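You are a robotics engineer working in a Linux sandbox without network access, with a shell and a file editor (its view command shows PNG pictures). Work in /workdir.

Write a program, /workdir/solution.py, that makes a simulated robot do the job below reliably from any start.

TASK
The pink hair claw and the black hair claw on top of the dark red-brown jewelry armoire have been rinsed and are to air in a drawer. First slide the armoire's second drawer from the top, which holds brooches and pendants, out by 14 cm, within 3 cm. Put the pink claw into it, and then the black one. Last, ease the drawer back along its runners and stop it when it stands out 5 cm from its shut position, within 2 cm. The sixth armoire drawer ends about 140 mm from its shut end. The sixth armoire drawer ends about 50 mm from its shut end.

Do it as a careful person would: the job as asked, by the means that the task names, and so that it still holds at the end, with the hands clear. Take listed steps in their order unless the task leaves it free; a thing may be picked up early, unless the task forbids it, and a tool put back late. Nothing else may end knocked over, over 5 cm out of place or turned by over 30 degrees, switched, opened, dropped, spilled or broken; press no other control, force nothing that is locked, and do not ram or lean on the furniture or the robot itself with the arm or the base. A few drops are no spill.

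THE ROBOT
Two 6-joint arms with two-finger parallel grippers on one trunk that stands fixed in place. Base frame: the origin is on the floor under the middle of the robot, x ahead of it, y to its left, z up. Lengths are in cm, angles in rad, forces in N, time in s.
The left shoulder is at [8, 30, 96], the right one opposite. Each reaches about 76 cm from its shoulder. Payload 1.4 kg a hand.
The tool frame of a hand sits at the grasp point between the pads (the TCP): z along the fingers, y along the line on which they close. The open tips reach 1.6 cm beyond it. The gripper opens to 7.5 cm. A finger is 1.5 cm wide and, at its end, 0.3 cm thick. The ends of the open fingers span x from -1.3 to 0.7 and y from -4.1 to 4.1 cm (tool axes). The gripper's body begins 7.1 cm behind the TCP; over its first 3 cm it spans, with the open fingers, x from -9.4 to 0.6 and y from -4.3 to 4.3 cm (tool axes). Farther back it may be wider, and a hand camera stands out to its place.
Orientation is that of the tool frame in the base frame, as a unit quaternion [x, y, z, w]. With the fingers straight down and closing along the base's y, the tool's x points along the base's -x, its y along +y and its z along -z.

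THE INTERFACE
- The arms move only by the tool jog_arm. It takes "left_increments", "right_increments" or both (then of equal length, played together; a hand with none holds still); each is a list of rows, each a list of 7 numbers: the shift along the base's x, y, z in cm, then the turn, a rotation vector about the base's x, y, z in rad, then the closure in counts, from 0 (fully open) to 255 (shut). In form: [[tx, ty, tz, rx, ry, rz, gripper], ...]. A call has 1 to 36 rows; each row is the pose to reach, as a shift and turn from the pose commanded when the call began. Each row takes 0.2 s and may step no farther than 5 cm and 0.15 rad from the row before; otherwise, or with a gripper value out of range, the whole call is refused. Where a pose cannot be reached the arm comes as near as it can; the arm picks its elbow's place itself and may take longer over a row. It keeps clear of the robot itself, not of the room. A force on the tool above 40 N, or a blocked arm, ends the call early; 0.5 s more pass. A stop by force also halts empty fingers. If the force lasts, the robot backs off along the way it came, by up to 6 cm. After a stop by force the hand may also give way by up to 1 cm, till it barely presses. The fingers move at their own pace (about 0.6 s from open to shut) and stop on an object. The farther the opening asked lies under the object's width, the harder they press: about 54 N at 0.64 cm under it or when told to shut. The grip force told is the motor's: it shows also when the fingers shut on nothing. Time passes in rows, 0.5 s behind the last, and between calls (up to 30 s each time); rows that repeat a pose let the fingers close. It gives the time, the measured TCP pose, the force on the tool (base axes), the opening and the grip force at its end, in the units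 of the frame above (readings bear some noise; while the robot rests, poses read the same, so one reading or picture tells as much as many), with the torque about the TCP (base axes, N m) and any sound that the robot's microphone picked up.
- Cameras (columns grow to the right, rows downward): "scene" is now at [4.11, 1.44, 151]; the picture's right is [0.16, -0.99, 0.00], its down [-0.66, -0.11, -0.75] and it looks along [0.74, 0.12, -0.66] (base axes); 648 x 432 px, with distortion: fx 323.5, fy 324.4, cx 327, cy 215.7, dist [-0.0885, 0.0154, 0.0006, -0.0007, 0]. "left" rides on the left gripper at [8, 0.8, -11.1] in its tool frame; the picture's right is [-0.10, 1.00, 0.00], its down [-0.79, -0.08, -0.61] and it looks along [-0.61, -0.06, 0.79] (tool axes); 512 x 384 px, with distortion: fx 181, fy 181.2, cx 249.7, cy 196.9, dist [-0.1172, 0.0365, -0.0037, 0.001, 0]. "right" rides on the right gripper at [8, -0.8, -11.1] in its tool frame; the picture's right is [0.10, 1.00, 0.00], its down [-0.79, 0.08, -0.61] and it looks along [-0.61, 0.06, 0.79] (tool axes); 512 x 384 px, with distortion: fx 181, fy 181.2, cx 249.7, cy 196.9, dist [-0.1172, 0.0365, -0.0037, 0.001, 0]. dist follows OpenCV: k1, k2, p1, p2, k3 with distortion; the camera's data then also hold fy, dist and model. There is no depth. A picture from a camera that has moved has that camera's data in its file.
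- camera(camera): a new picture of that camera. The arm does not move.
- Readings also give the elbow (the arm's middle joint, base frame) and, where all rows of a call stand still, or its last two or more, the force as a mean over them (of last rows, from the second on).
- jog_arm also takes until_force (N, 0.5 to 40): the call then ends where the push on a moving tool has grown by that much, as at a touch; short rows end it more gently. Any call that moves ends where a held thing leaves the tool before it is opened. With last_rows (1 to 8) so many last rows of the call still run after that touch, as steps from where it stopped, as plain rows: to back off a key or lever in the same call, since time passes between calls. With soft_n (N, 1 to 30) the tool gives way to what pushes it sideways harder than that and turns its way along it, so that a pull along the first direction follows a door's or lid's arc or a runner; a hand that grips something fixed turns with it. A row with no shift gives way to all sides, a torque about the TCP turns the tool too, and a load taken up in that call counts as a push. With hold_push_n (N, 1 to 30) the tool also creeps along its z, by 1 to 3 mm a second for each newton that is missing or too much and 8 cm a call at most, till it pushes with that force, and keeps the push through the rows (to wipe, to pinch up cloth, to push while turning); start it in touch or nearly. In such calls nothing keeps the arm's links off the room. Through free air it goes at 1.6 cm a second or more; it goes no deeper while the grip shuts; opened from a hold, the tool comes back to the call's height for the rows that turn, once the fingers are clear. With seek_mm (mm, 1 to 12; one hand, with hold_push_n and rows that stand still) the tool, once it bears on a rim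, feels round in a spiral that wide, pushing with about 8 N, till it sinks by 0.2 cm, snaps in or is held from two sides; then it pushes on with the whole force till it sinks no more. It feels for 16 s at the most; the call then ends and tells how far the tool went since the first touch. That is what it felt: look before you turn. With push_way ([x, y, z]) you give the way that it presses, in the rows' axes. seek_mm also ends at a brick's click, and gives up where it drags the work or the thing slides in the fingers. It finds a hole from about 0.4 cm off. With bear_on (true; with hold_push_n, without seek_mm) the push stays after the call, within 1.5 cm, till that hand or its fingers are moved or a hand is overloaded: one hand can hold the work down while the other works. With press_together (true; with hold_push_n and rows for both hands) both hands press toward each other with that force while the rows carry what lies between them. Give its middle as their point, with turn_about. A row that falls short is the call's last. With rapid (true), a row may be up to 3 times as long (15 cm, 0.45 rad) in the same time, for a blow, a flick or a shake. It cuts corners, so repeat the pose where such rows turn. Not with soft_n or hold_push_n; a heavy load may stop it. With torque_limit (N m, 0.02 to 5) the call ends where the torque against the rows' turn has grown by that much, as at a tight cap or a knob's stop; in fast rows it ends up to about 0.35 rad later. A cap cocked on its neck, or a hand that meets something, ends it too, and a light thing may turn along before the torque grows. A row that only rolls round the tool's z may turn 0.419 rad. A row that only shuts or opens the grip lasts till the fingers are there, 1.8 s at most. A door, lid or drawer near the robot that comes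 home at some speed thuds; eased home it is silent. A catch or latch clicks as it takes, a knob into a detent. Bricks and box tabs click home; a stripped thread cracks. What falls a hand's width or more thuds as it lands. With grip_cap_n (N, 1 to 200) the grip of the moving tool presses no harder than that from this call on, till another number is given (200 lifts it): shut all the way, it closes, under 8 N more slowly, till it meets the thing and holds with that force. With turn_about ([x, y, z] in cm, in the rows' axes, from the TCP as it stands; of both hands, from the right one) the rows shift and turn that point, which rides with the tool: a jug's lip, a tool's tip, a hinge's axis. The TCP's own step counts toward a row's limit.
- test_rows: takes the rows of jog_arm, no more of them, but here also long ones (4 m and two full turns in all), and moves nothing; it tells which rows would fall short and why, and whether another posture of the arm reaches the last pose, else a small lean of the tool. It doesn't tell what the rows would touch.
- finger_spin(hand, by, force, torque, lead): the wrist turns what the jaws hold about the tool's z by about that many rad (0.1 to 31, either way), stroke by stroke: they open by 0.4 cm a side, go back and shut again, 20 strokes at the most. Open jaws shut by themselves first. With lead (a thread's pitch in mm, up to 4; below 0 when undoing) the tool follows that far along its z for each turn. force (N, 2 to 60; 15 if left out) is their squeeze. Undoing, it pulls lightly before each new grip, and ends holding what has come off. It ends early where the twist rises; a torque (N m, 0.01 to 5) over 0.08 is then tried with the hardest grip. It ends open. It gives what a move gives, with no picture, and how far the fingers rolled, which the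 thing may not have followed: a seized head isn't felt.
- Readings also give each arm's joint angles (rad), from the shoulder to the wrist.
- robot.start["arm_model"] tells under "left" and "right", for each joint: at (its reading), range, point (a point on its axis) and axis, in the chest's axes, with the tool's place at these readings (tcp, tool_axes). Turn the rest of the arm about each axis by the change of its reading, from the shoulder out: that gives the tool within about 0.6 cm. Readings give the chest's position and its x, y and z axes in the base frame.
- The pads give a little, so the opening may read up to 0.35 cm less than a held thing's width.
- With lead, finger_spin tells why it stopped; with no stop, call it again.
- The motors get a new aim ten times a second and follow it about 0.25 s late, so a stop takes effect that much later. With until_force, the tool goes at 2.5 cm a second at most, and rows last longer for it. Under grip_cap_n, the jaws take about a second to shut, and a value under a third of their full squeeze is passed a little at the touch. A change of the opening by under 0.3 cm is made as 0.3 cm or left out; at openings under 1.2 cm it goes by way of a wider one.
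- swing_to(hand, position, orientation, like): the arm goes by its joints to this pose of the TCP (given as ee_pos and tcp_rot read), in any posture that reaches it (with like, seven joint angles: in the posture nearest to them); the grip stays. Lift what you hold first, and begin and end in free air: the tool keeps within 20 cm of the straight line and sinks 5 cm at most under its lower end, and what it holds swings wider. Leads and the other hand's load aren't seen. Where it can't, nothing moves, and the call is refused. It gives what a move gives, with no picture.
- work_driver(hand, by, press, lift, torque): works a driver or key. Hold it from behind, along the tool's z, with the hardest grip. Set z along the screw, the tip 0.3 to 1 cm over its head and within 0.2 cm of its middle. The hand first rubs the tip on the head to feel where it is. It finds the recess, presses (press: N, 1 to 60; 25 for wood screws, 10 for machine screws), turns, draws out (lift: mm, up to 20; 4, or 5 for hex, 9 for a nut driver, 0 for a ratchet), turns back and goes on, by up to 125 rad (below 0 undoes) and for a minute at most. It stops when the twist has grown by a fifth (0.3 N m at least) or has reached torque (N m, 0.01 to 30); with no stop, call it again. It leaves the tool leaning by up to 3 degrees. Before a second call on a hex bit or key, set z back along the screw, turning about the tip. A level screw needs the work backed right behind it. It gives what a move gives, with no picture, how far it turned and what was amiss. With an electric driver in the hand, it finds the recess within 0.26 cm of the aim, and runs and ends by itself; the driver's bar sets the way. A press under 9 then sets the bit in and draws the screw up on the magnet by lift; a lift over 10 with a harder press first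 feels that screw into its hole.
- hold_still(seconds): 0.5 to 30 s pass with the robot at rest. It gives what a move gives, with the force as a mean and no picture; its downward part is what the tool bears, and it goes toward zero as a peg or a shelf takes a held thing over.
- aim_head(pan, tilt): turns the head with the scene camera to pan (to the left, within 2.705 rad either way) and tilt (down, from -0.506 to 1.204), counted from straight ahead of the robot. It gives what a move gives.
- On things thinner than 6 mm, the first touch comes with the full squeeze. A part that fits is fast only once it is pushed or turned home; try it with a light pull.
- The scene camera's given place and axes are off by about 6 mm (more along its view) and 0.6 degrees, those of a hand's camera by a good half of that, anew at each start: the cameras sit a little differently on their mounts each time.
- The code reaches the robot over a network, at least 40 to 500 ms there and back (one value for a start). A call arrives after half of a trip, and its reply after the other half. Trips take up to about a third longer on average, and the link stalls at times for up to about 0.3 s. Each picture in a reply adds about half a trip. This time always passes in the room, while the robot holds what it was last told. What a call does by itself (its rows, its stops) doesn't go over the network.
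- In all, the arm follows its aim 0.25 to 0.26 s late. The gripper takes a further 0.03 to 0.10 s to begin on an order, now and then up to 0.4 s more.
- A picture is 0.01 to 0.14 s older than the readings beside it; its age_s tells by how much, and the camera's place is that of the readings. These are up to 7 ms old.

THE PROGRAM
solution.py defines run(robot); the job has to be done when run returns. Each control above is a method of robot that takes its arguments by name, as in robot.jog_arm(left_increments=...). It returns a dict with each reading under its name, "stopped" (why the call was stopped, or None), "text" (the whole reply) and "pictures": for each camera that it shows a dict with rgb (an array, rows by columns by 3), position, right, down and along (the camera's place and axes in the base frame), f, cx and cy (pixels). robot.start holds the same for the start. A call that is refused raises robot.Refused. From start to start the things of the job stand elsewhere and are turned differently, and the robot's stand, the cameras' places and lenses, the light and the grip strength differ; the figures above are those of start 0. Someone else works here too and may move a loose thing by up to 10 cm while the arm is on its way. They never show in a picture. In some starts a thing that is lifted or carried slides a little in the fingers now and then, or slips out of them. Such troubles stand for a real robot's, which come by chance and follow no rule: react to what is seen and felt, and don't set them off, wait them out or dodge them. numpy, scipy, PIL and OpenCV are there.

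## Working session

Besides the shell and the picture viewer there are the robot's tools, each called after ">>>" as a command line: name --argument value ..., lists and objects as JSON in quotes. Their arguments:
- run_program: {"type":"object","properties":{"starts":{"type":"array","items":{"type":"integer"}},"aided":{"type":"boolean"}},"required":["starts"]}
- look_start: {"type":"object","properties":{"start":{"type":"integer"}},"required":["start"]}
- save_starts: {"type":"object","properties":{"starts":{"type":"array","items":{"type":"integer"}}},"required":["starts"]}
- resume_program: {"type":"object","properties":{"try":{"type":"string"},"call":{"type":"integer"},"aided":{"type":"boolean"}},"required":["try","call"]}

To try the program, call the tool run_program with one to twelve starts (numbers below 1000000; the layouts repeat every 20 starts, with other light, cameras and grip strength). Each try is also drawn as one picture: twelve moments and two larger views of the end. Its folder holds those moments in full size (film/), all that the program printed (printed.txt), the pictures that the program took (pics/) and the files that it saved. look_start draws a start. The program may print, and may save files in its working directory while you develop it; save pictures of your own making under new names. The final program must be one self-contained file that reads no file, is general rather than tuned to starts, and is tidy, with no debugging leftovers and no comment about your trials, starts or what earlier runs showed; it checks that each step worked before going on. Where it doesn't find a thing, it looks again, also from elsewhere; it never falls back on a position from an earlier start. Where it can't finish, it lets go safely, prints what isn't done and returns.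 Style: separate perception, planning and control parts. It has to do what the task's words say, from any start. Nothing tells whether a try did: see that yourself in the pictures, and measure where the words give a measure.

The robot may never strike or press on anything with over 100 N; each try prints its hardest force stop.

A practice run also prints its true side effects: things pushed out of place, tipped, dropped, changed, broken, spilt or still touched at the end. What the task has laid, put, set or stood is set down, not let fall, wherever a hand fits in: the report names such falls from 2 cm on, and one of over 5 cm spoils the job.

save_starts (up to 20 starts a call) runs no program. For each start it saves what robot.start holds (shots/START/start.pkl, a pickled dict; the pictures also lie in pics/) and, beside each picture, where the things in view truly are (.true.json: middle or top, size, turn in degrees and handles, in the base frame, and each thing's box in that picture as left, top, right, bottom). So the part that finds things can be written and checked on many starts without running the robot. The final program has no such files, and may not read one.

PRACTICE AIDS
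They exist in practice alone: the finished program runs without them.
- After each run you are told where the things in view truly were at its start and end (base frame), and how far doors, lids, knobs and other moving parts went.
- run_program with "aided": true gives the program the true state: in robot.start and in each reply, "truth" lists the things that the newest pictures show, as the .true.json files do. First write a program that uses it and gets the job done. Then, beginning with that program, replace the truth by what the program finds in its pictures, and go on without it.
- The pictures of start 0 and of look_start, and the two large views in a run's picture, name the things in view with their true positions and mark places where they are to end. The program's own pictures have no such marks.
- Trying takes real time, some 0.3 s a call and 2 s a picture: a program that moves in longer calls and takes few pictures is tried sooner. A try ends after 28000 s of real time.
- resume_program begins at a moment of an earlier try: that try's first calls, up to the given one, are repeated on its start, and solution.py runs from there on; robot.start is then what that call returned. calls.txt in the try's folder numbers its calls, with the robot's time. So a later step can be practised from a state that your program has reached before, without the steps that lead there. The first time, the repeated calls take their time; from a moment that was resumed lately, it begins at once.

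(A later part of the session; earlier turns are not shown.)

```bash
cd /workdir && cat src/30_robot.py src/40_vision.py
```

```text
# -------------------------------------------------------- model of the robot

SIDES = {"left": 1, "right": -1}
FULL_GAP = 7.5
PARKED = np.array([-0.45, -0.6, 1.6, 1.25, np.pi / 2, 0.0])
TRUNK_BOXES = [[(-12, -9, 0), (7, 9, 160)], [(-10, -36, 70), (13, 36, 91)]]


def read_tool(readings, side):
    R = Rotation.from_quat(readings[side + "_tcp_rot"]).as_matrix()
    return Pose(R, np.array(readings[side + "_ee_pos"], float))


class ArmModel:
    """Kinematics of one arm in the base frame; joint angles come six to a row."""
    SHOULDER_OFFSET, UPPER_ARM, FOREARM, ELBOW_BEND = 2.0, 26.4, 25.22, 0.2402
    WRIST_LINK = 7.41
    WRIST_IN_TOOL = np.array([-4.45, 0.0, -16.6])

    def __init__(self, side, start):
        model = start["arm_model"][side]
        self.sign = SIDES[side]
        self.limits = np.delete(model["range"], 2, axis=0)
        self.shoulder = np.array([*model["point"][0][:2], model["point"][1][2]]) + start["chest position"]

    def forward(self, q):
        """The tool's pose, and the arm's skeleton: shoulder, elbow, forearm's end,
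        wrist centre and the end of the wrist motor."""
        azimuth = -self.sign * q[..., 0]
        radial = np.stack([np.cos(azimuth), np.sin(azimuth), 0 * azimuth], -1)
        sideways = np.cross(UP, radial)

        def leaning(angle):
            return radial * np.sin(angle)[..., None] + UP * np.cos(angle)[..., None]

        pitch = q[..., 1] + q[..., 2] + q[..., 3]
        shoulder = self.shoulder + self.SHOULDER_OFFSET * radial
        elbow = shoulder + self.UPPER_ARM * leaning(q[..., 1])
        cuff = elbow + self.FOREARM * leaning(q[..., 1] + q[..., 2] - self.ELBOW_BEND)
        wrist = cuff + self.WRIST_LINK * leaning(pitch)
        swing = (self.sign * (q[..., 4] - np.pi / 2))[..., None]
        roll = (self.sign * q[..., 5])[..., None]
        z = leaning(pitch) * np.cos(swing) + sideways * np.sin(swing)
        belly = leaning(pitch + np.pi / 2)
        x = belly * np.cos(roll) - np.cross(z, belly) * np.sin(roll)
        R = np.stack([x, np.cross(z, x), z], -1)
        skeleton = np.stack([shoulder, elbow, cuff, wrist, wrist - 7.0 * belly], -2)
        return Pose(R, wrist - R @ self.WRIST_IN_TOOL), skeleton

    def inverse(self, tool):
        """Joint angles (elbow up), and by how many cm the arm is too short."""
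        x, y, z = np.moveaxis(tool.R, -1, 0)
        wrist = tool.p + tool.R @ self.WRIST_IN_TOOL - self.shoulder
        radial = unit(wrist * [1, 1, 0])
        pitch = np.arctan2(dot(z, radial), z[..., 2]) % (2 * np.pi)
        out = dot(wrist, radial) - self.SHOULDER_OFFSET - self.WRIST_LINK * np.sin(pitch)
        rise = wrist[..., 2] - self.WRIST_LINK * np.cos(pitch)
        a, b = self.UPPER_ARM, self.FOREARM
        bend = np.arccos(np.clip((out ** 2 + rise ** 2 - a * a - b * b) / (2 * a * b), -1, 1))
        lean = np.arctan2(out, rise) - np.arctan2(b * np.sin(bend), a + b * np.cos(bend))
        belly = radial * np.cos(pitch)[..., None] - UP * np.sin(pitch)[..., None]
        q = np.stack([-self.sign * np.arctan2(radial[..., 1], radial[..., 0]),
                      lean, bend + self.ELBOW_BEND, pitch - lean - bend - self.ELBOW_BEND,
                      np.pi / 2 + self.sign * np.arcsin(np.clip(dot(z, np.cross(UP, radial)), -1, 1)),
                      self.sign * np.arctan2(dot(y, belly), dot(x, belly))], -1)
        return q, np.maximum(np.hypot(out, rise) - a - b, 0)

    def slack(self, q):
        """How far the joints are from their limits and the elbow from being straight."""
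        bend = q[..., 2] - self.ELBOW_BEND
        to_limits = np.minimum(q - self.limits[:, 0], self.limits[:, 1] - q).min(-1)
        return np.minimum(to_limits, 0.55 * bend * np.abs(bend))

    def jacobian(self, q):
        """Step of the tool (shift, turn) for each joint's angle."""
        here = self.forward(q)[0]
        return here.step_to(self.forward(q + 1e-4 * np.eye(6))[0]).T / 1e-4


def hand_hulls(gap):
    """Corners of the gripper's convex parts, in the tool's frame."""
    profile = [(0.3, 1.7, 0.3), (-1.2, 1.7, 0.3), (0.6, -4.8, 2.7), (-9.4, -4.6, 2.7),
               (0.6, -6.5, 2.7), (-9.4, -6.5, 2.7)]
    fingers = [np.array([(x, side * (gap / 2 + y), z) for x, z, thick in profile for y in (0, thick)])
               for side in (-1, 1)]
    return fingers + [lattice((-9.4, 0.6), (-4.3, 4.3), (-8.5, -6.4)),
                      lattice((-7.5, -1.4), (-3, 3), (-19, -8.5))]



def open_gripper_edges(side):
    """Edges of the wide open gripper that its own camera sees, in the tool's frame."""
    finger = [[(0.36, 4.12, 1.7), (0.45, 4.55, -1.08), (0.54, 6.08, -5.01), (0.61, 6.11, -5.97)],
              [(0.3, 3.75, 1.7), (-1.18, 3.79, 1.3), (-3.0, 3.85, -0.99), (-4.99, 3.88, -3.77)]]
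    racks = [[(0.55, -3.0, -6.35), (0.55, -0.3, -6.38)], [(0.54, 0.5, -7.39), (0.54, 2.5, -7.4)],
             [(0.55, 4.2, -6.17), (0.55, 6.0, -6.17)], [(0.55, 6.23, -6.21), (-3.0, 6.21, -6.23)],
             [(0.55, -6.19, -6.7), (-3.0, -6.16, -6.73)]]
    lines = [np.multiply(line, (1, mirror, 1)) for line in finger for mirror in (-1, 1)]
    lines += [np.multiply(line, (1, -SIDES[side], 1)) for line in racks]
    return Edges.joined([Edges.along(line) for line in lines])


def hand_balls(side, gap):
    """Balls (x, y, z, radius) that fill the gripper and its camera, in the tool's frame."""
    balls = []
    for z, back, thick, count in [(1.55, -1.2, 0.3, 3), (0.5, -1.9, 0.55, 3), (-0.8, -2.9, 0.8, 4),
                                  (-2.2, -3.9, 1.3, 4), (-3.6, -5.2, 1.9, 4), (-5.3, -9.4, 2.6, 5)]:
        radius = thick / 2
        xs = np.linspace(back + radius, 0.45 - radius, count)
        balls.append(lattice(xs, (-gap / 2 - radius, gap / 2 + radius), [z], [radius]))
    balls.append(lattice(np.linspace(-8.5, -0.3, 4), np.linspace(-3.5, 3.5, 4), [-7.5], [1.4]))
    balls.append(lattice([-4.45], [0], (-11, -14, -17), [3.6]))
    balls.append([(-8.3, 0, -9.9, 1.8), (8.8, 0.8 * SIDES[side], -12, 1.9)])
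    balls.append(lattice((0, 2.2, 4.4, 6.6), [0.8 * SIDES[side]], [-12.3], [1.3]))
    return np.vstack(balls)


ARM_RADII = np.array([4.5] * 3 + [5.5] + [4.5] * 6 + [5.0, 4.2])


def arm_ball_centres(skeleton):
    """Centres of the balls (of ARM_RADII) along an arm's skeleton."""
    shoulder, elbow, cuff, _, motor = np.moveaxis(skeleton, -2, 0)
    upper = [shoulder + share * (elbow - shoulder) for share in (0.4, 0.6, 0.8, 1)]
    lower = [elbow + share * (cuff - elbow) for share in np.arange(1, 8) / 7]
    return np.stack(upper + lower + [motor], -2)


@dataclass
class Arm:
    """An arm as it truly stands to the armoire.  Joint angles are those that the motors read."""
    side: str
    model: ArmModel
    base: Pose
    offsets: np.ndarray

    def forward(self, q):
        tool, skeleton = self.model.forward(q + self.offsets)
        return self.base @ tool, self.base.carry(skeleton.reshape(-1, 3)).reshape(skeleton.shape)

    def inverse(self, tool):
        """Joint angles, and their slack, which is negative where the pose is out of reach."""
        q, shortfall = self.model.inverse(self.base.inverse() @ tool)
        slack = np.minimum(self.model.slack(q), self.model.slack(q - self.offsets))
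        return q - self.offsets, slack - 0.085 * shortfall

# ---------------------------------------------------------------- perception

class View:
    """A picture with its lens, and the camera's pose as the robot reads it."""
    BINS = 8

    def __init__(self, picture):
        self.rgb = np.asarray(picture["rgb"], np.float32)
        self.size = np.array(self.rgb.shape[1::-1])
        axes = np.column_stack([picture[name] for name in ("right", "down", "along")])
        self.read_pose = Pose(turn(turn_vector(axes)), np.array(picture["position"], float))
        self.focal = np.array([picture["f"], picture.get("fy", picture["f"])])
        self.centre = np.array([picture["cx"], picture["cy"]])
        self.lens = np.array(picture.get("dist", np.zeros(5)), float)
        self.pose = None
        self.hidden = np.zeros(self.rgb.shape[:2], np.uint8)
        smooth = np.log(cv2.GaussianBlur(self.rgb, (0, 0), 0.6) + 10)
        self.light = smooth.mean(-1)
        self.red = smooth[..., 0] - smooth[..., 1]
        self.blue = smooth[..., 2] - smooth[..., 1]
        self.strength = self._edge_strength()

    def _edge_strength(self):
        """For each direction, how clearly an edge with that normal shows (0 to 1)."""
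        y, x = np.mgrid[-5:6, -5:6]
        maps = []
        for angle in np.arange(self.BINS) * np.pi / self.BINS:
            across, along = x * np.cos(angle) + y * np.sin(angle), y * np.cos(angle) - x * np.sin(angle)
            kernel = across * np.exp(-across ** 2 / 1.1 - along ** 2 / 9)
            kernel = (kernel / np.sum(kernel * across)).astype(np.float32)
            slope = np.hypot(cv2.filter2D(self.light, -1, kernel) / 0.07,
                             cv2.filter2D(self.red, -1, kernel) / 0.04)
            maps.append(slope / (1 + slope))
        return np.array(maps)

    def project(self, points, pose=None):
        """Pixels of the points; those far off the view's axis land outside the picture."""
        pose = pose or self.pose
        local = (points - pose.p[..., None, :]) @ pose.R
        flat = local[..., :2] / np.maximum(local[..., 2:], 0.05)
        flat *= np.minimum(1, 2.6 / np.maximum(np.linalg.norm(flat, axis=-1, keepdims=True), 1e-9))
        x, y = flat[..., 0], flat[..., 1]
        k1, k2, p1, p2, k3 = self.lens
        r2 = x * x + y * y
        gain = 1 + r2 * (k1 + r2 * (k2 + r2 * k3))
        bent = np.stack([x * gain + 2 * p1 * x * y + p2 * (r2 + 2 * x * x),
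                         y * gain + p1 * (r2 + 2 * y * y) + 2 * p2 * x * y], -1)
        return bent * self.focal + self.centre

    def shows(self, pixels, border=3):
        """Which pixels lie in the picture and are not hidden by the robot."""
        column, row = np.moveaxis(np.clip(pixels, 0, self.size - 1).round().astype(int), -1, 0)
        inside = np.all((pixels >= border) & (pixels < self.size - border), -1)
        return inside & (self.hidden[row, column] == 0)

    def hide(self, hulls, pose, margin):
        """Mark convex bodies, widened by a margin in pixels, as hiding what is behind them."""
        for corners in hulls:
            outline = cv2.convexHull(self.project(corners, pose).round().astype(np.int32))
            cv2.fillConvexPoly(self.hidden, outline, 1)
            cv2.polylines(self.hidden, [outline], True, 1, 2 * margin + 1)


def sample(image, pixels):
    """Interpolated values of an image at an (n, m, 2) array of pixels."""
    return cv2.remap(image, pixels.astype(np.float32), None, cv2.INTER_LINEAR,
                     borderMode=cv2.BORDER_REPLICATE)


def sight_is_blocked(eye, points, boxes):
    rays = (points - eye)[:, None, :]
    cuts = (boxes[:, None] - eye).transpose(2, 1, 0, 3) / np.where(np.abs(rays) < 1e-9, 1e-9, rays)
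    enter, leave = cuts.min(0).max(-1), cuts.max(0).min(-1)
    return np.any((enter < leave) & (enter < 1) & (leave > 0), -1)


@dataclass
class Fit:
    """A camera's pose and the drawer's opening, with their covariance (shift, turn, opening)."""
    pose: Pose
    opening: float
    cover: np.ndarray
    support: float = 0.0
    count: int = 0

    def nudged(self, step):
        return replace(self, pose=self.pose.nudged(step), opening=self.opening + step[6])

    def step_to(self, other):
        return np.r_[self.pose.step_to(other.pose), other.opening - self.opening]


class EdgeFitter:
    """Finds a camera's pose by laying a model's edges on those of its picture."""
    SPACING = 4

    def __init__(self, view, edges, blockers=None):
        self.view, self.edges, self.blockers = view, edges, blockers
        self.random = np.random.default_rng(0)
        self.stack = view.strength.reshape(-1, view.size[0])

    def _lay_out(self, fit):
        """Pixels and normals of the visible edge points, and how the pixels move with the fit."""
        edges, view = self.edges, self.view
        points = edges.points + np.outer(edges.slides, OUT) * fit.opening
        graze = unit(np.cross(points - fit.pose.p, edges.tangents))
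        points = points + graze * (edges.radius * np.sign(dot(graze, edges.outward)))[:, None]
        pixels = view.project(points, fit.pose)
        run = view.project(points + 0.01 * edges.tangents, fit.pose) - pixels
        length = np.cumsum(np.linalg.norm(run, axis=1)) * Edges.STEP / 0.01
        seen = view.shows(pixels) & (np.diff(length // self.SPACING, prepend=0) > 0)
        if self.blockers:
            seen[seen] = ~sight_is_blocked(fit.pose.p, points[seen], self.blockers(fit.opening))
        points, pixels, run = points[seen], pixels[seen], unit(run[seen])
        moved = view.project(points, fit.pose.nudged(1e-4 * np.eye(6)))
        slid = view.project(points + 1e-4 * np.outer(edges.slides[seen], OUT), fit.pose)
        motion = (np.concatenate([moved, slid[None]]) - pixels) / 1e-4
        return pixels, np.c_[-run[:, 1], run[:, 0]], motion

    def _look_up(self, stack, pixels, normals):
        bins = np.round(np.arctan2(normals[:, 1], normals[:, 0]) / np.pi * View.BINS) % View.BINS
        pixels = np.clip(pixels, 0, self.view.size - 1) + np.outer(bins, (0, self.view.size[1]))
        return sample(stack, pixels)

    def _contrast(self, blur):
        """Edge strength, blurred, above that of its surroundings."""
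        maps = [cv2.GaussianBlur(m, (0, 0), blur) - cv2.blur(m, (int(6 * blur) + 9,) * 2)
                for m in self.view.strength]
        return (np.array(maps) * (self.view.hidden == 0)).reshape(self.stack.shape)

    def _search(self, prior, keep=4):
        """Some distinct rough fits, from random trials that narrow in on the best."""
        pixels, normals, motion = self._lay_out(prior)
        stride = max(1, len(pixels) // 200)
        pixels, normals, motion = pixels[::stride], normals[::stride], motion[:, ::stride]
        motion = np.tensordot(np.linalg.cholesky(prior.cover).T, motion, 1).astype(np.float32)
        sway = motion.reshape(7, -1) @ motion.reshape(7, -1).T / len(pixels)

        def rate(trials, stack):
            shown = self._look_up(stack, pixels + np.tensordot(trials, motion, 1), normals)
            return shown.mean(1) - 0.0015 * dot(trials, trials)

        stacks = {blur: self._contrast(blur) for blur in (3.0, 1.8, 1.0)}
        trials = self.random.normal(0, 1.15, (12000, 7))
        scores = rate(trials, stacks[3.0])
        found = []
        for _ in range(keep):
            best = trials[np.argmax(scores)]
            scores[dot((trials - best) @ sway, trials - best) < 7 ** 2] = -np.inf
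            for blur in (3.0, 3.0, 1.8, 1.8, 1.0):
                spread = np.linalg.cholesky(np.linalg.inv(sway / (0.7 * blur) ** 2 + 2 * np.eye(7)))
                near = best + self.random.normal(size=(600, 7)) @ spread.T
                best = near[np.argsort(rate(near, stacks[blur]))[-12:]].mean(0)
            found.append(prior.nudged(np.linalg.cholesky(prior.cover) @ best))
        return found, stacks[1.0]

    def _settle(self, fit, prior):
        """Pull each edge point to the nearest clear edge, by robust least squares."""
        trust = np.linalg.inv(prior.cover)
        offsets = np.arange(-4, 4.01, 0.25)
        for reach in (2.5, 2.0, 1.6, 1.3, 1.0, 1.0):
            pixels, normals, motion = self._lay_out(fit)
            if len(pixels) < 20:
                return replace(prior, support=0.0, count=0)
            profiles = self._look_up(self.stack, pixels + offsets[:, None, None] * normals, normals)
            peaks = (profiles >= np.roll(profiles, 1, 0)) & (profiles >= np.roll(profiles, -1, 0))
            peaks[[0, -1]] = False
            pull = peaks * profiles ** 2 * np.exp(-0.5 * (offsets[:, None] / reach) ** 2)
            misses, weights = offsets[pull.argmax(0)], pull.max(0)
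            slopes = dot(motion, normals).T
            information = slopes.T @ (slopes * weights[:, None])
            step = np.linalg.solve(information + trust,
                                   slopes.T @ (weights * misses) + trust @ fit.step_to(prior))
            fit = fit.nudged(step)
        return replace(fit, cover=np.linalg.inv(information / 4 + trust),
                       support=float(np.mean(weights > 0.12)), count=len(pixels))

    def fit(self, prior):
        if len(self._lay_out(prior)[0]) < 20:
            return replace(prior, support=0.0, count=0)
        guesses, contrast = self._search(prior)

        def merit(fit):
            if not fit.count:
                return -np.inf
            pixels, normals, _ = self._lay_out(fit)
            off = prior.step_to(fit)
            return (self._look_up(contrast, pixels[None], normals).mean()
                    - 0.0015 * off @ np.linalg.solve(prior.cover, off))

        return max((self._settle(guess, prior) for guess in guesses), key=merit)


def pivot_cover(lever, shift, spin):
    """Covariance of a pose that may shift, and turn about a point `lever` away from it."""
    spread = np.eye(6)
    spread[:3, 3:] = np.cross(np.eye(3), -np.asarray(lever)).T
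    return spread @ np.diag(np.r_[np.ones(3) * shift, np.ones(3) * spin] ** 2) @ spread.T


def with_opening(cover, opening_doubt):
    full = np.eye(7) * opening_doubt ** 2
    full[:6, :6] = cover
    return full


def find_armoire_roughly(view):
    """The armoire's pose in the base frame, from its red top as seen from the head."""
    xs, ys = np.arange(0.0, 140), np.arange(-100.0, 100)
    plane = lattice(xs, ys, [TOP_Z])
    pixels = view.project(plane, view.read_pose).reshape(len(xs), len(ys), 2)
    wood = np.clip((view.red - np.median(view.red) - 0.25) / 0.2, 0, 1)
    wood *= np.clip((view.light - np.median(view.light) + 0.75) / 0.3, 0, 1)
    chart = sample(wood.astype(np.float32), pixels) * view.shows(pixels)
    middle = (RIM.min(0) + RIM.max(0)) / 2
    best = (0.0, None)
    for yaw in np.radians(np.arange(90, 271, 3)):
        spin = turn(yaw * UP)[:2, :2]
        shape = np.zeros((81, 81), np.float32)
        cv2.fillPoly(shape, [((lid_outline() - middle) @ spin.T + 40)[:, ::-1].round().astype(np.int32)], 1)
        border = cv2.dilate(shape, np.ones((9, 9))) - shape
        scores = cv2.filter2D(chart, -1, shape / shape.sum() - border / border.sum())
        row, column = np.unravel_index(scores.argmax(), scores.shape)
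        place = np.array([xs[row], ys[column]])
        facing = -place @ spin[:, 0] / np.linalg.norm(place)
        if scores.max() > best[0] and facing > 0.5:
            best = (scores.max(), level_pose([*(place - spin @ middle), 0], yaw))
    return best
```

```bash
cd /workdir && cat src/44_claws.py src/46_locator.py
```

```text
class ClawFinder:
    """Finds the claws on the armoire's top by their colours and outlines."""
    PIXELS_PER_CM = 12

    def __init__(self, view, wood=None):
        self.view = view
        self.on_top = np.zeros(view.light.shape, np.uint8)
        rim = resample(np.c_[RIM, np.full(len(RIM), TOP_Z)], 0.5)[0]
        cv2.fillPoly(self.on_top, [view.project(rim).round().astype(np.int32)], 1)
        channels = np.stack([view.light, view.red, view.blue], -1)
        bare = (self.on_top > 0) & (view.hidden == 0) & (view.red > 0.35)
        self.wood = np.median(channels[bare], 0) if bare.sum() > 200 else wood
        light, red, blue = np.moveaxis(channels - self.wood, -1, 0)
        pink = ramp(blue + 0.38 * red, 0.08, 0.2) * ramp(light, -1.2, -0.6)
        black = ramp(-red - 0.35 * light, 0.17, 0.47) * (1 - pink) * ramp(blue, -0.1, 0.05)
        glare = ramp(-red, 0.38, 0.5) * ramp(blue, 0.05, 0.15)
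        self.evidence = {"pink": pink - 0.4,
                         "black": np.where(self.on_top, np.maximum(black, 0.7 * glare) - 0.4,
                                           np.minimum(black - 0.4, 0))}
        for values in self.evidence.values():
            values[view.hidden > 0] = 0

    def _cover(self, colour, poses):
        """For each pose: the evidence summed within the claw's outline, and the outline's area."""
        view = self.view
        pixels = view.project(poses.carry(np.vstack([*CLAW_BARS, *CLAW_WINGS, *CLAW_TEETH])))
        corner = np.clip(pixels.min((0, 1)), -50, view.size).astype(int) - 4
        size = np.clip(pixels.max((0, 1)), corner + 1, view.size + 50).astype(int) - corner + 8
        scale = view.focal[0] / max(3.0, (poses.p.mean(0) - view.pose.p) @ view.pose.R[:, 2])
        zoom = self.PIXELS_PER_CM / scale
        warp = np.c_[np.eye(2), -corner] * zoom
        patch = cv2.warpAffine(self.evidence[colour].astype(np.float32), warp, (size * zoom).astype(int))
        results = []
        for points in ((pixels - corner) * zoom).round().astype(np.int32):
            mask = np.zeros(patch.shape, np.uint8)
            for slab in points[:32].reshape(4, 8, 2):
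                cv2.fillConvexPoly(mask, cv2.convexHull(slab), 1)
            cv2.polylines(mask, points[32:].reshape(-1, 4, 2), False, 1, int(TOOTH_THICKNESS * self.PIXELS_PER_CM))
            area = max(1, cv2.countNonZero(mask))
            results.append((cv2.mean(patch, mask)[0] * area, area))
        return np.transpose(results) / self.PIXELS_PER_CM ** 2

    def _fit(self, colour, spot, reach, rest):
        def poses(rows):
            return level_pose(spot + rows * [1, 1, 0], rows[:, 2]) @ CLAW_RESTS[rest]

        half_turns = 2 if rest == "on its side" else 1
        best, _ = minimise(lambda rows: -self._cover(colour, poses(rows))[0],
                           (-reach, -reach, -0.4), (reach, reach, half_turns * np.pi + 0.4), 70, 9)
        (total,), (area,) = self._cover(colour, poses(best[None]))
        return total, Claw(spot + best * [1, 1, 0], best[2], rest, total / area / 0.6)

    def _likely_spots(self, colour, count):
        us, vs = np.arange(-42.0, 4, 0.5), np.arange(-28.0, 28, 0.5)
        pixels = self.view.project(lattice(us, vs, [TOP_Z + 1.6])).reshape(len(us), len(vs), 2)
        chart = sample(self.evidence[colour].astype(np.float32), pixels)
        chart = np.where(self.view.shows(pixels), chart, 0)
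        chart = cv2.GaussianBlur(chart, (0, 0), 2.5) - 0.3 * cv2.GaussianBlur(chart + 0.4, (0, 0), 9)
        chart[(us < -36) | (us > -1.5)] = chart[:, np.abs(vs) > 22] = -1
        for _ in range(count):
            row, column = np.unravel_index(chart.argmax(), chart.shape)
            if chart[row, column] > -0.05:
                yield np.array([us[row], vs[column], TOP_Z])
            cv2.circle(chart, (int(column), int(row)), 12, -1, -1)

    def find(self, colour):
        """The claw of that colour, or None if it doesn't show on the top."""
        found = []
        for spot in self._likely_spots(colour, 2):
            fits = [self._fit(colour, spot, 2.5, rest) for rest in CLAW_RESTS]
            found.append(max(fits, key=lambda fit: fit[0] * (1.08 if fit[1].rest == "upright" else 1))[1])
        best = max(found, key=lambda claw: claw.match, default=None)
        return best if best and best.match > 0.45 else None

    def refine(self, colour, claw):
        """The claw, moved a little (also in height) to where this view has it."""
        sight = unit(claw.spot + CLAW_MIDDLE - self.view.pose.p)

        def poses(rows):
            return level_pose(claw.spot + rows[:, :3], claw.yaw + rows[:, 3]) @ CLAW_RESTS[claw.rest]

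        def cost(rows):
            doubt = 0.02 * dot(rows[:, :3], rows[:, :3]) + 0.12 * (rows[:, :3] @ sight) ** 2
            return doubt + 0.2 * rows[:, 3] ** 2 - self._cover(colour, poses(rows))[0] / area

        _, (area,) = self._cover(colour, poses(np.zeros((1, 4))))
        best, _ = minimise(cost, (-1.6, -1.6, -1.0, -0.4), (1.6, 1.6, 1.0, 0.4), 60, 10, [np.zeros(4)])
        (total,), (area,) = self._cover(colour, poses(best[None]))
        return Claw(claw.spot + best[:3], claw.yaw + best[3], claw.rest, total / area / 0.6)


def find_trinkets(view, opening):
    """Places (u, v) on the open drawer's floor that something other than velvet takes up."""
    us, vs = np.arange(-9, opening + FRONT_BACK, 0.35), np.arange(-13, 13.1, 0.35)
    floor = lattice(us, vs, [TRAY_Z + 0.5])
    pixels = view.project(floor).reshape(len(us), len(vs), 2)
    walls = np.array(solid_boxes(opening))
    seen = view.shows(pixels) & ~sight_is_blocked(view.pose.p, floor, walls).reshape(len(us), len(vs))
    if seen.sum() < 100:
        return np.zeros((0, 2))
    colours = np.stack([sample(channel, pixels) for channel in (view.light / 3, view.red, view.blue)], -1)
    odd = seen & (np.linalg.norm(colours - np.median(colours[seen], 0), axis=-1) > 0.17)
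    odd = cv2.morphologyEx(odd.astype(np.uint8), cv2.MORPH_OPEN, np.ones((2, 2)))
    odd |= cv2.dilate(odd, np.ones((9, 1)), anchor=(0, 8)) & ~seen
    return floor[:, :2].reshape(len(us), len(vs), 2)[::2, ::2][odd[::2, ::2] > 0]


class Locator:
    """Keeps track of where the armoire stands and of how far the joints are off their readings.

    The state is the armoire's x, y and yaw in the base frame, then six offsets for each arm."""
    OFFSET_DOUBT = np.array([0.02, 0.025, 0.03, 0.04, 0.04, 0.04])
    ENOUGH_SUPPORT = 0.5

    def __init__(self, start):
        self.edges = armoire_edges()
        self.models = {side: ArmModel(side, start) for side in SIDES}
        self.slots = {side: np.arange(6) + 3 + 6 * index for index, side in enumerate(SIDES)}
        self.state = np.zeros(15)
        self.cover = np.diag(np.r_[0.9, 0.9, 0.01, self.OFFSET_DOUBT, self.OFFSET_DOUBT] ** 2)
        self.last_joints = {}
        self.read_mounts, self.mounts = {}, {}
        for side in SIDES:
            view = View(start["pictures"][side])
            self.read_mounts[side] = read_tool(start, side).inverse() @ view.read_pose
            prior = Fit(self.read_mounts[side], 0.0, with_opening(pivot_cover((0, 0, 0), 0.3, 0.005), 0.01))
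            fit = EdgeFitter(view, open_gripper_edges(side)).fit(prior)
            self.mounts[side] = fit.pose if fit.support > self.ENOUGH_SUPPORT else prior.pose
            note("mount", side, prior.step_to(fit)[:3], fit.support)  # dev

    def base(self, state=None):
        """The robot's base frame as seen from the armoire."""
        x, y, yaw = (self.state if state is None else state)[:3]
        return level_pose((x, y, 0), yaw).inverse()

    def arm(self, side, state=None):
        state = self.state if state is None else state
        return Arm(side, self.models[side], self.base(state), state[self.slots[side]])

    def scene_view(self, picture, readings):
        view = View(picture)
        cube = lattice(*[(-5, 5)] * 3)
        for side, model in self.models.items():
            tool = read_tool(readings, side)
            joints = model.forward(model.inverse(tool)[0])[1]
            links = [np.vstack([a + cube, b + cube]) for a, b in zip(joints[:-1], joints[1:])]
            hand = [tool.carry(hull) for hull in hand_hulls(FULL_GAP)]
            view.hide(links + hand + [tool.carry(self.mounts[side].p + cube / 3)], view.read_pose, 6)
        return view

    def discover(self, view):
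        """Search a view from the head for the armoire.  Tells whether it was found."""
        score, rough = find_armoire_roughly(view)
        if score < 0.35:
            return False
        camera = rough.inverse() @ view.read_pose
        cover = pivot_cover((-18, 0, TOP_Z) - camera.p, (1.8, 1.8, 0.8), (0.014, 0.014, 0.06))
        fit = EdgeFitter(view, self.edges, sight_blockers).fit(Fit(camera, 0.0, with_opening(cover, 0.3)))
        note("discover", score, fit.support, fit.count)  # dev
        if fit.support < self.ENOUGH_SUPPORT:
            return False
        view.pose = fit.pose
        found = view.read_pose @ fit.pose.inverse()
        self.state[:3] = *found.carry([(0, 0, 95)])[0, :2], np.arctan2(*found.R[1::-1, 0])
        return True

    def fit_scene_view(self, view, opening, doubt):
        """Place a view from the head.  Gives the drawer's opening, or None if the armoire doesn't show."""
        camera = self.base() @ view.read_pose
        cover = pivot_cover((0, 0, 0), 0.6, 0.008) + pivot_cover((0, 0, 95) - camera.p, 0.6, 0.005)
        fit = EdgeFitter(view, self.edges, sight_blockers).fit(Fit(camera, opening, with_opening(cover, doubt)))
        note("scene", fit.support, fit.count, "opening", fit.opening, np.sqrt(fit.cover[6, 6]))  # dev
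        keep("scene", view, fit)  # dev
        view.pose = fit.pose
        return fit.opening if fit.support > self.ENOUGH_SUPPORT else None

    def hand_view(self, picture, side, gap, held=None):
        view = View(picture)
        hulls = hand_hulls(gap) + ([held.carry(CLAW_CORNERS)] if held else [])
        view.hide(hulls, self.mounts[side], 3)
        return view

    def fit_hand_view(self, view, side, opening, doubt):
        """Place a view from a hand and learn from it.  Gives the drawer's opening, or None."""
        q = self.models[side].inverse(view.read_pose @ self.read_mounts[side].inverse())[0]
        slots = self.slots[side]
        travel = np.abs(q - self.last_joints.get(side, q))
        self.cover[slots, slots] += 0.003 ** 2 + (0.016 * np.tanh(np.linalg.norm(travel) / 0.5)) ** 2
        self.last_joints[side] = q

        def camera(state):
            return self.arm(side, state).forward(q)[0] @ self.mounts[side]

        expected = camera(self.state)
        slopes = np.array([expected.step_to(camera(self.state + 1e-4 * step)) for step in np.eye(15)]).T / 1e-4
        cover = slopes @ self.cover @ slopes.T + pivot_cover((0, 0, 0), 0.05, 0.001)
        fit = EdgeFitter(view, self.edges, sight_blockers).fit(Fit(expected, opening, with_opening(cover, doubt)))
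        keep(side, view, fit, q=q, state=self.state.copy())  # dev
        before = self.arm(side).forward(q)[0]  # dev
        if fit.support < self.ENOUGH_SUPPORT or fit.count < 40:
            note("hand fit refused", fit.support, fit.count)  # dev
            view.pose = expected
            return None
        gain = self.cover @ slopes.T @ np.linalg.inv(cover)
        self.state += gain @ expected.step_to(fit.pose)
        self.cover -= gain @ (cover - fit.cover[:6, :6]) @ gain.T
        view.pose = camera(self.state)
        note("hand", side, fit.support, fit.count, "tcp moved", before.step_to(self.arm(side).forward(q)[0]) * [1, 1, 1, 57, 57, 57], "opening", fit.opening, "dq", self.state[slots] * 57.3)  # dev
        return fit.opening
```

```bash
cd /workdir && cat src/50_planning.py
```

```text
# ------------------------------------------------------------------ planning

@dataclass
class World:
    """What is known of the things' places, in the armoire's frame."""
    opening: float = 0.0
    claws: dict = field(default_factory=dict)
    trinkets: np.ndarray = field(default_factory=lambda: np.zeros((0, 2)))
    robot_base: Pose = None

    def without(self, colour):
        return replace(self, claws={name: claw for name, claw in self.claws.items() if name != colour})

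    def boxes(self):
        """The obstacles, as rows of centre, half sizes and yaw."""
        def row(corners, frame):
            low, high = np.min(corners, 0), np.max(corners, 0)
            return [*frame.carry([(low + high) / 2])[0], *(high - low) / 2, np.arctan2(*frame.R[1::-1, 0])]

        rows = [row(box, level_pose((0, 0, 0), 0)) for box in solid_boxes(self.opening) + ROOM_BOXES]
        rows += [row(box, self.robot_base) for box in TRUNK_BOXES]
        for claw in self.claws.values():
            rows += [row(CLAW_RESTS[claw.rest].carry(part), level_pose(claw.spot, claw.yaw))
                     for part in CLAW_PARTS]
        return np.array(rows, np.float32)


def clearance(centres, radii, boxes):
    """For each set of balls, its least distance to the boxes (negative inside; 6 at most)."""
    x, y, z = np.ascontiguousarray(np.moveaxis(centres, -1, 0), np.float32)
    radii = radii.astype(np.float32)
    least = np.full(x.shape, 6, np.float32)
    for cx, cy, cz, hx, hy, hz, yaw in boxes:
        a, b = x - cx, y - cy
        if yaw:
            a, b = a * np.cos(yaw) + b * np.sin(yaw), b * np.cos(yaw) - a * np.sin(yaw)
        a, b, c = np.abs(a) - hx, np.abs(b) - hy, np.abs(z - cz) - hz
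        outside = np.sqrt(np.maximum(a, 0) ** 2 + np.maximum(b, 0) ** 2 + np.maximum(c, 0) ** 2)
        np.minimum(least, outside + np.minimum(np.maximum(np.maximum(a, b), c), 0) - radii, out=least)
    return least.min(-1)


def lack(value, wanted, scale):
    """The cost of falling short of a wanted value."""
    return (np.maximum(wanted - value, 0) / scale) ** 2


@dataclass
class Body:
    """An arm with its gripper at one opening, and with what it holds, as balls."""
    arm: Arm
    balls: np.ndarray

    @staticmethod
    def of(arm, gap, held=None):
        balls = hand_balls(arm.side, gap)
        if held:
            balls = np.vstack([balls, np.c_[held.carry(CLAW_SKIN), np.zeros(len(CLAW_SKIN))]])
        return Body(arm, balls)

    def room(self, q, boxes, tool=None):
        """Clearance at these joint angles; a tool pose that is out of reach may be given too."""
        reached, skeleton = self.arm.forward(q)
        centres = np.concatenate([(tool or reached).carry(self.balls[:, :3]), arm_ball_centres(skeleton)], -2)
        return clearance(centres, np.r_[self.balls[:, 3], ARM_RADII], boxes)

    def check(self, tool, boxes):
        """Clearance and joint slack at these poses of the tool."""
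        q, slack = self.arm.inverse(tool)
        return self.room(q, boxes, tool), slack


@dataclass
class Stroke:
    """A straight move of the tool to a pose, from `way` away of it."""
    arm: Arm
    pose: Pose
    way: np.ndarray
    gap: float
    cost: float = 0.0
    room: float = 0.0
    slack: float = 0.0

    @property
    def outset(self):
        return self.pose.shifted(self.way)

    @property
    def feasible(self):
        return self.room > 0.1 and self.slack > 0.02

    def along(self, shares):
        """The tool's poses at these shares of the way out; the shares make the first axis."""
        return self.pose.shifted(np.multiply.outer(shares, self.way))


def strain(room, slack, wanted_room):
    return lack(room, wanted_room, 0.45) + lack(room, 0.2, 0.08) + lack(slack, 0.12, 0.05) + lack(slack, 0.03, 0.008)


def best_stroke(lay_out, low, high, trials=240, rounds=12):
    """The stroke of least cost among those that lay_out makes of rows between the bounds."""
    row, _ = minimise(lambda rows: lay_out(rows).cost, low, high, trials, rounds)
    many = lay_out(row[None])
    return Stroke(many.arm, many.pose[0], many.way[0], many.gap,
                  float(many.cost[0]), float(many.room[0]), float(many.slack[0]))


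def way_back(R, slant, length):
    """A way back from the fingertips that keeps to the plane of the pads."""
    return length * (R[..., 0] * np.sin(slant)[..., None] - R[..., 2] * np.cos(slant)[..., None])


FINGERS_DOWN = np.diag([-1.0, 1.0, -1.0])
FINGERS_TO_FRONT = np.array([[0.0, 0, -1], [0, -1, 0], [-1, 0, 0]])
KNOB_GAP = 4.4


def plan_knob_grip(arm, world, goal):
    """How to take the drawer's knob so that it can be slid to the opening `goal`."""
    body, gripping = Body.of(arm, KNOB_GAP), Body.of(arm, KNOB_WIDTH)
    knob = np.array([KNOB_U + world.opening, 0, KNOB_HEIGHTS[DRAWER]])
    slide = (goal - world.opening) * OUT
    before, after = world.boxes(), replace(world, opening=goal).boxes()
    tips = gripping.balls[gripping.balls[:, 2] > 0, :3]

    def lay_out(rows):
        roll, skew, pitch = rows.T
        R = turn(np.outer(roll, OUT)) @ turn(np.outer(skew, UP)) @ turn(np.outer(pitch, ALONG)) @ FINGERS_TO_FRONT
        lead = -((tips - [-0.5, 0, 0]) @ np.swapaxes(R, 1, 2))[..., 0].min(-1) + 0.15
        depth = (lead - (KNOB_U - PLATE_U) + 0.25) / -R[:, 0, 2]
        pose = Pose(R, knob + 0.5 * R[..., 0] - depth[:, None] * R[..., 2])
        stroke = Stroke(arm, pose, -7 * R[..., 2], KNOB_GAP)
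        ends = stroke.along([0, 1])
        room, slack = np.minimum(body.check(ends, before), body.check(ends.shifted(slide), after)).min(1)
        cost = (strain(room, slack, 1.5) + lack(slack, 0.3, 0.3) + (skew / 0.15) ** 2 + (pitch / 0.6) ** 2
                + lack(1.7 - depth, 1.0, 0.15) + 0.3 * np.sin(roll) ** 2)
        return replace(stroke, cost=cost, room=room, slack=slack)

    return best_stroke(lay_out, (-np.pi, -0.4, -1.0), (np.pi, 0.4, 1.0))


def bite(points):
    """How far points, given in the tool's frame, lie within the outline of the pads."""
    x, z = points[..., 0], points[..., 2]
    return np.minimum(np.minimum(0.35 - x, 1.7 - z), 0.8 * (x + 1.2) + 0.6 * (1.6 - z))


def plan_claw_grip(arm, world, colour, grip, flip):
    """How to take a claw by a grip, from one or (with flip) the other side."""
    claw, boxes = world.claws[colour], world.without(colour).boxes()
    contacts = claw.pose.carry(grip.contacts)
    corners = claw.pose.carry(CLAW_CORNERS[CLAW_CORNERS[:, 2] > grip.floor])
    middle = claw.pose.carry([CLAW_MIDDLE])
    heading = claw.yaw + grip.endwise * np.pi / 2 + flip * np.pi
    balls = hand_balls(arm.side, FULL_GAP)
    fingers, body = balls[balls[:, 2] > -3], Body(arm, balls[balls[:, 2] <= -3])

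    def lay_out(rows):
        skew, roll, pitch, ahead, height, slant = rows.T
        level = turn(np.outer(heading + skew, UP))
        R = level @ turn(np.outer(roll, OUT)) @ turn(np.outer(-pitch, ALONG)) @ FINGERS_DOWN
        pad = contacts.mean(0) + ahead[:, None] * level[..., 0] + np.outer(height, UP)
        pad += R[..., 1] * dot(contacts.mean(0) - pad, R[..., 1])[:, None]
        pose = Pose(R, pad + 0.6 * R[..., 0])
        stroke = Stroke(arm, pose, way_back(R, slant, 6.5), FULL_GAP)
        path = stroke.along([0, 0.5, 1])
        room, slack = np.min(body.check(path, boxes), 1)
        room = np.minimum(room, clearance(path.carry(fingers[:, :3]), fingers[:, 3], boxes[1:]).min(0))
        slack = np.minimum(slack, arm.inverse(pose.shifted(LIFT * UP))[1] + 0.04)
        skim = (pose.carry(fingers[:, :3])[..., 2] - fingers[:, 3]).min(-1) - claw.spot[2]
        skim -= grip.floor - (grip.floor > 0) * np.abs(R[:, 2, 1]) * (FULL_GAP - grip.width) / 2
        local = pose.inverse()
        lever = np.linalg.norm((local.carry(contacts) - local.carry(middle))[..., ::2], axis=-1)
        depth = (bite(local.carry(contacts)) - 0.1 * (lever - lever.min(-1, keepdims=True))).max(-1)
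        play = FULL_GAP / 2 - np.abs(local.carry(corners)[..., 1]).max(-1)
        cost = (strain(room, slack, 1.3) + lack(skim, 0.65, 0.15) + lack(depth, 0.9, 0.25) + lack(depth, 0.3, 0.05)
                + lack(play, 1.3, 0.45) + (skew / 0.2) ** 2 + (roll / 0.15) ** 2 + (ahead / 2.0) ** 2
                + (slant / 0.7) ** 2 + (pitch / 1.0) ** 4 + lack(stroke.way[:, 2], 2.5, 2.0) + grip.cost)
        return replace(stroke, cost=cost, room=np.min([room, skim, depth, play], 0), slack=slack)

    return best_stroke(lay_out, (-0.6, -0.45, -0.6, -3.0, -1.0, -1.0), (0.6, 0.45, 1.65, 3.0, 2.0, 0.6))


def may_reach(arm, claw, grip, flip):
    """A quick test of whether a grip is worth planning."""
    skew, pitch = lattice((-0.35, 0, 0.35), np.linspace(-0.4, 1.6, 11)).T
    heading = claw.yaw + grip.endwise * np.pi / 2 + flip * np.pi
    R = turn(np.outer(heading + skew, UP)) @ turn(np.outer(-pitch, ALONG)) @ FINGERS_DOWN
    return arm.inverse(Pose(R, claw.pose.carry(grip.contacts).mean(0) - R[..., 2]))[1].max() > -0.05


@dataclass
class Transfer:
    """The taking of a claw and its setting down."""
    grip: Grip
    take: Stroke
    put: Stroke

    @property
    def cost(self):
        return self.take.cost + self.put.cost


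def plan_transfer(arms, world, colour):
    """The best way to bring a claw into the drawer, or None if no arm can."""
    claw = world.claws[colour]
    takes = [(plan_claw_grip(arm, world, colour, grip, flip), grip)
             for arm in arms for grip in GRIPS[claw.rest] for flip in (0, 1) if may_reach(arm, claw, grip, flip)]
    best = None
    for take, grip in sorted(takes, key=lambda pair: pair[0].cost):
        if best and take.cost + 1.5 > best.cost:
            break
        if take.feasible:
            held = take.pose.inverse() @ claw.pose
            option = Transfer(grip, take, plan_set_down(take.arm, world.without(colour), held, grip.width, take.pose.R))
            if option.put.feasible and (not best or option.cost < best.cost):
                best = option
    return best


LIFT = 3.0


def plan_set_down(arm, world, held, width, carried):
    """How to set down in the drawer a claw that has the pose `held` in the tool's frame.
    It stands as it stood while the tool has the orientation `carried`, or one turned about z."""
    gap = min(FULL_GAP, width + 1.4)
    body = Body.of(arm, gap, held)
    skin, middle = held.carry(CLAW_SKIN), held.carry([CLAW_MIDDLE])[0]
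    tips = body.balls[body.balls[:, 2] > 1, :3]
    boxes = world.boxes()
    heading = np.arctan2(*(arm.base.p[1::-1] * -1)) - np.arctan2(*carried[1::-1, 1]) + np.pi / 2

    def lay_out(rows):
        yaw, lean_u, lean_v, u, v, slant = rows.T
        R = turn(np.c_[lean_u, lean_v, 0 * u]) @ turn(np.outer(heading + yaw, UP)) @ carried
        lowest = (np.vstack([skin, tips]) @ R[:, 2].T).min(0)
        pose = Pose(R, np.c_[u, v, TRAY_Z + DROP - lowest] - R @ middle * [1, 1, 0])
        way = way_back(R, slant, 1.0)
        way *= 10.0 / np.maximum(way[:, 2:], 0.6)
        stroke = Stroke(arm, pose, way, gap)
        room, slack = np.min(body.check(stroke.along([0, 0.25, 0.5, 0.75, 1]), boxes), 1)
        fall = pose.carry([middle])[:, 0, 2] - TRAY_Z - 1.6
        low_points = pose.carry(np.vstack([skin[::3], tips]))
        low_points = low_points[:, :, None] - np.c_[world.trinkets, np.full(len(world.trinkets), TRAY_Z + 0.4)]
        crowding = np.linalg.norm(low_points, axis=-1).min((1, 2), initial=9)
        cost = (strain(room, slack, 1.7) + (lean_u ** 2 + lean_v ** 2) / 0.3 ** 2 + lack(-fall, -1.0, 0.35)
                + lack(crowding, 2.0, 0.9) + lack(way[:, 2], 10, 1.0) + (slant / 1.5) ** 2)
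        return replace(stroke, cost=cost, room=room, slack=slack)

    reach = (world.opening + FRONT_BACK - 1.5, TRAY_HALF - 2.5)
    return best_stroke(lay_out, (-np.pi, -1, -1, -4, -reach[1], -1.0), (np.pi, 1, 1, *reach, 0.6), 300, 16)


DROP = 0.45


def over_support(places, opening):
    """How far places lie inside the area, seen from above, of the top and the open drawer."""
    u, v = places[..., 0], np.abs(places[..., 1])
    return np.maximum(np.minimum(-2.5 - u, 21.0 - v), np.minimum(opening + FRONT_BACK - u, TRAY_HALF - v))


def plan_route(body, start, end, world, carrying=False):
    """Joint angles from start to end round the obstacles, and the least clearance on the way.
    What is carried stays low, and over the top or the drawer."""
    boxes = world.boxes()
    ends = body.room(np.array([start, end]), boxes)

    def paths(rows, count):
        share = np.linspace(0, 1, count)[:, None]
        bulges = np.pad(rows.reshape(-1, 2, 4), ((0, 0), (0, 0), (0, 2)))
        return start + share * (end - start) + np.sin(np.pi * share * (1, 2)) @ bulges

    def cost(rows):
        q = paths(rows, 18)
        places = body.arm.forward(q)[0].p
        gone = np.linalg.norm(places - places[:, :1], axis=-1), np.linalg.norm(places - places[:, -1:], axis=-1)
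        wanted = np.minimum(np.minimum(ends[0] + 0.3 * gone[0], ends[1] + 0.3 * gone[1]), 2.2 if carrying else 3.5)
        slack = body.arm.model.slack(q)
        total = lack(body.room(q, boxes), wanted, 0.3) + lack(slack, np.minimum(slack[:, [0, -1]].min(), 0.1), 0.02)
        if carrying:
            total += lack(over_support(places, world.opening), 2.0, 2.0) + lack(-places[..., 2], -TOP_Z - 5, 3.0)
        return total.mean(1) + 3 * dot(rows, rows)

    best = np.zeros(8)
    if cost(best[None])[0] > 0.05:
        reach = np.array([0.5, 0.9, 0.9, 0.9, 0.25, 0.4, 0.4, 0.4])
        near = np.random.default_rng(0).normal(0, 0.2, (100, 8)) * reach
        best, _ = minimise(cost, -reach, reach, 80, 14, [best, near])
    q = paths(best[None], 60)[0]
    room = body.room(q, boxes)
    return q, float(np.min(room - min(ends.min(), 0)))
```

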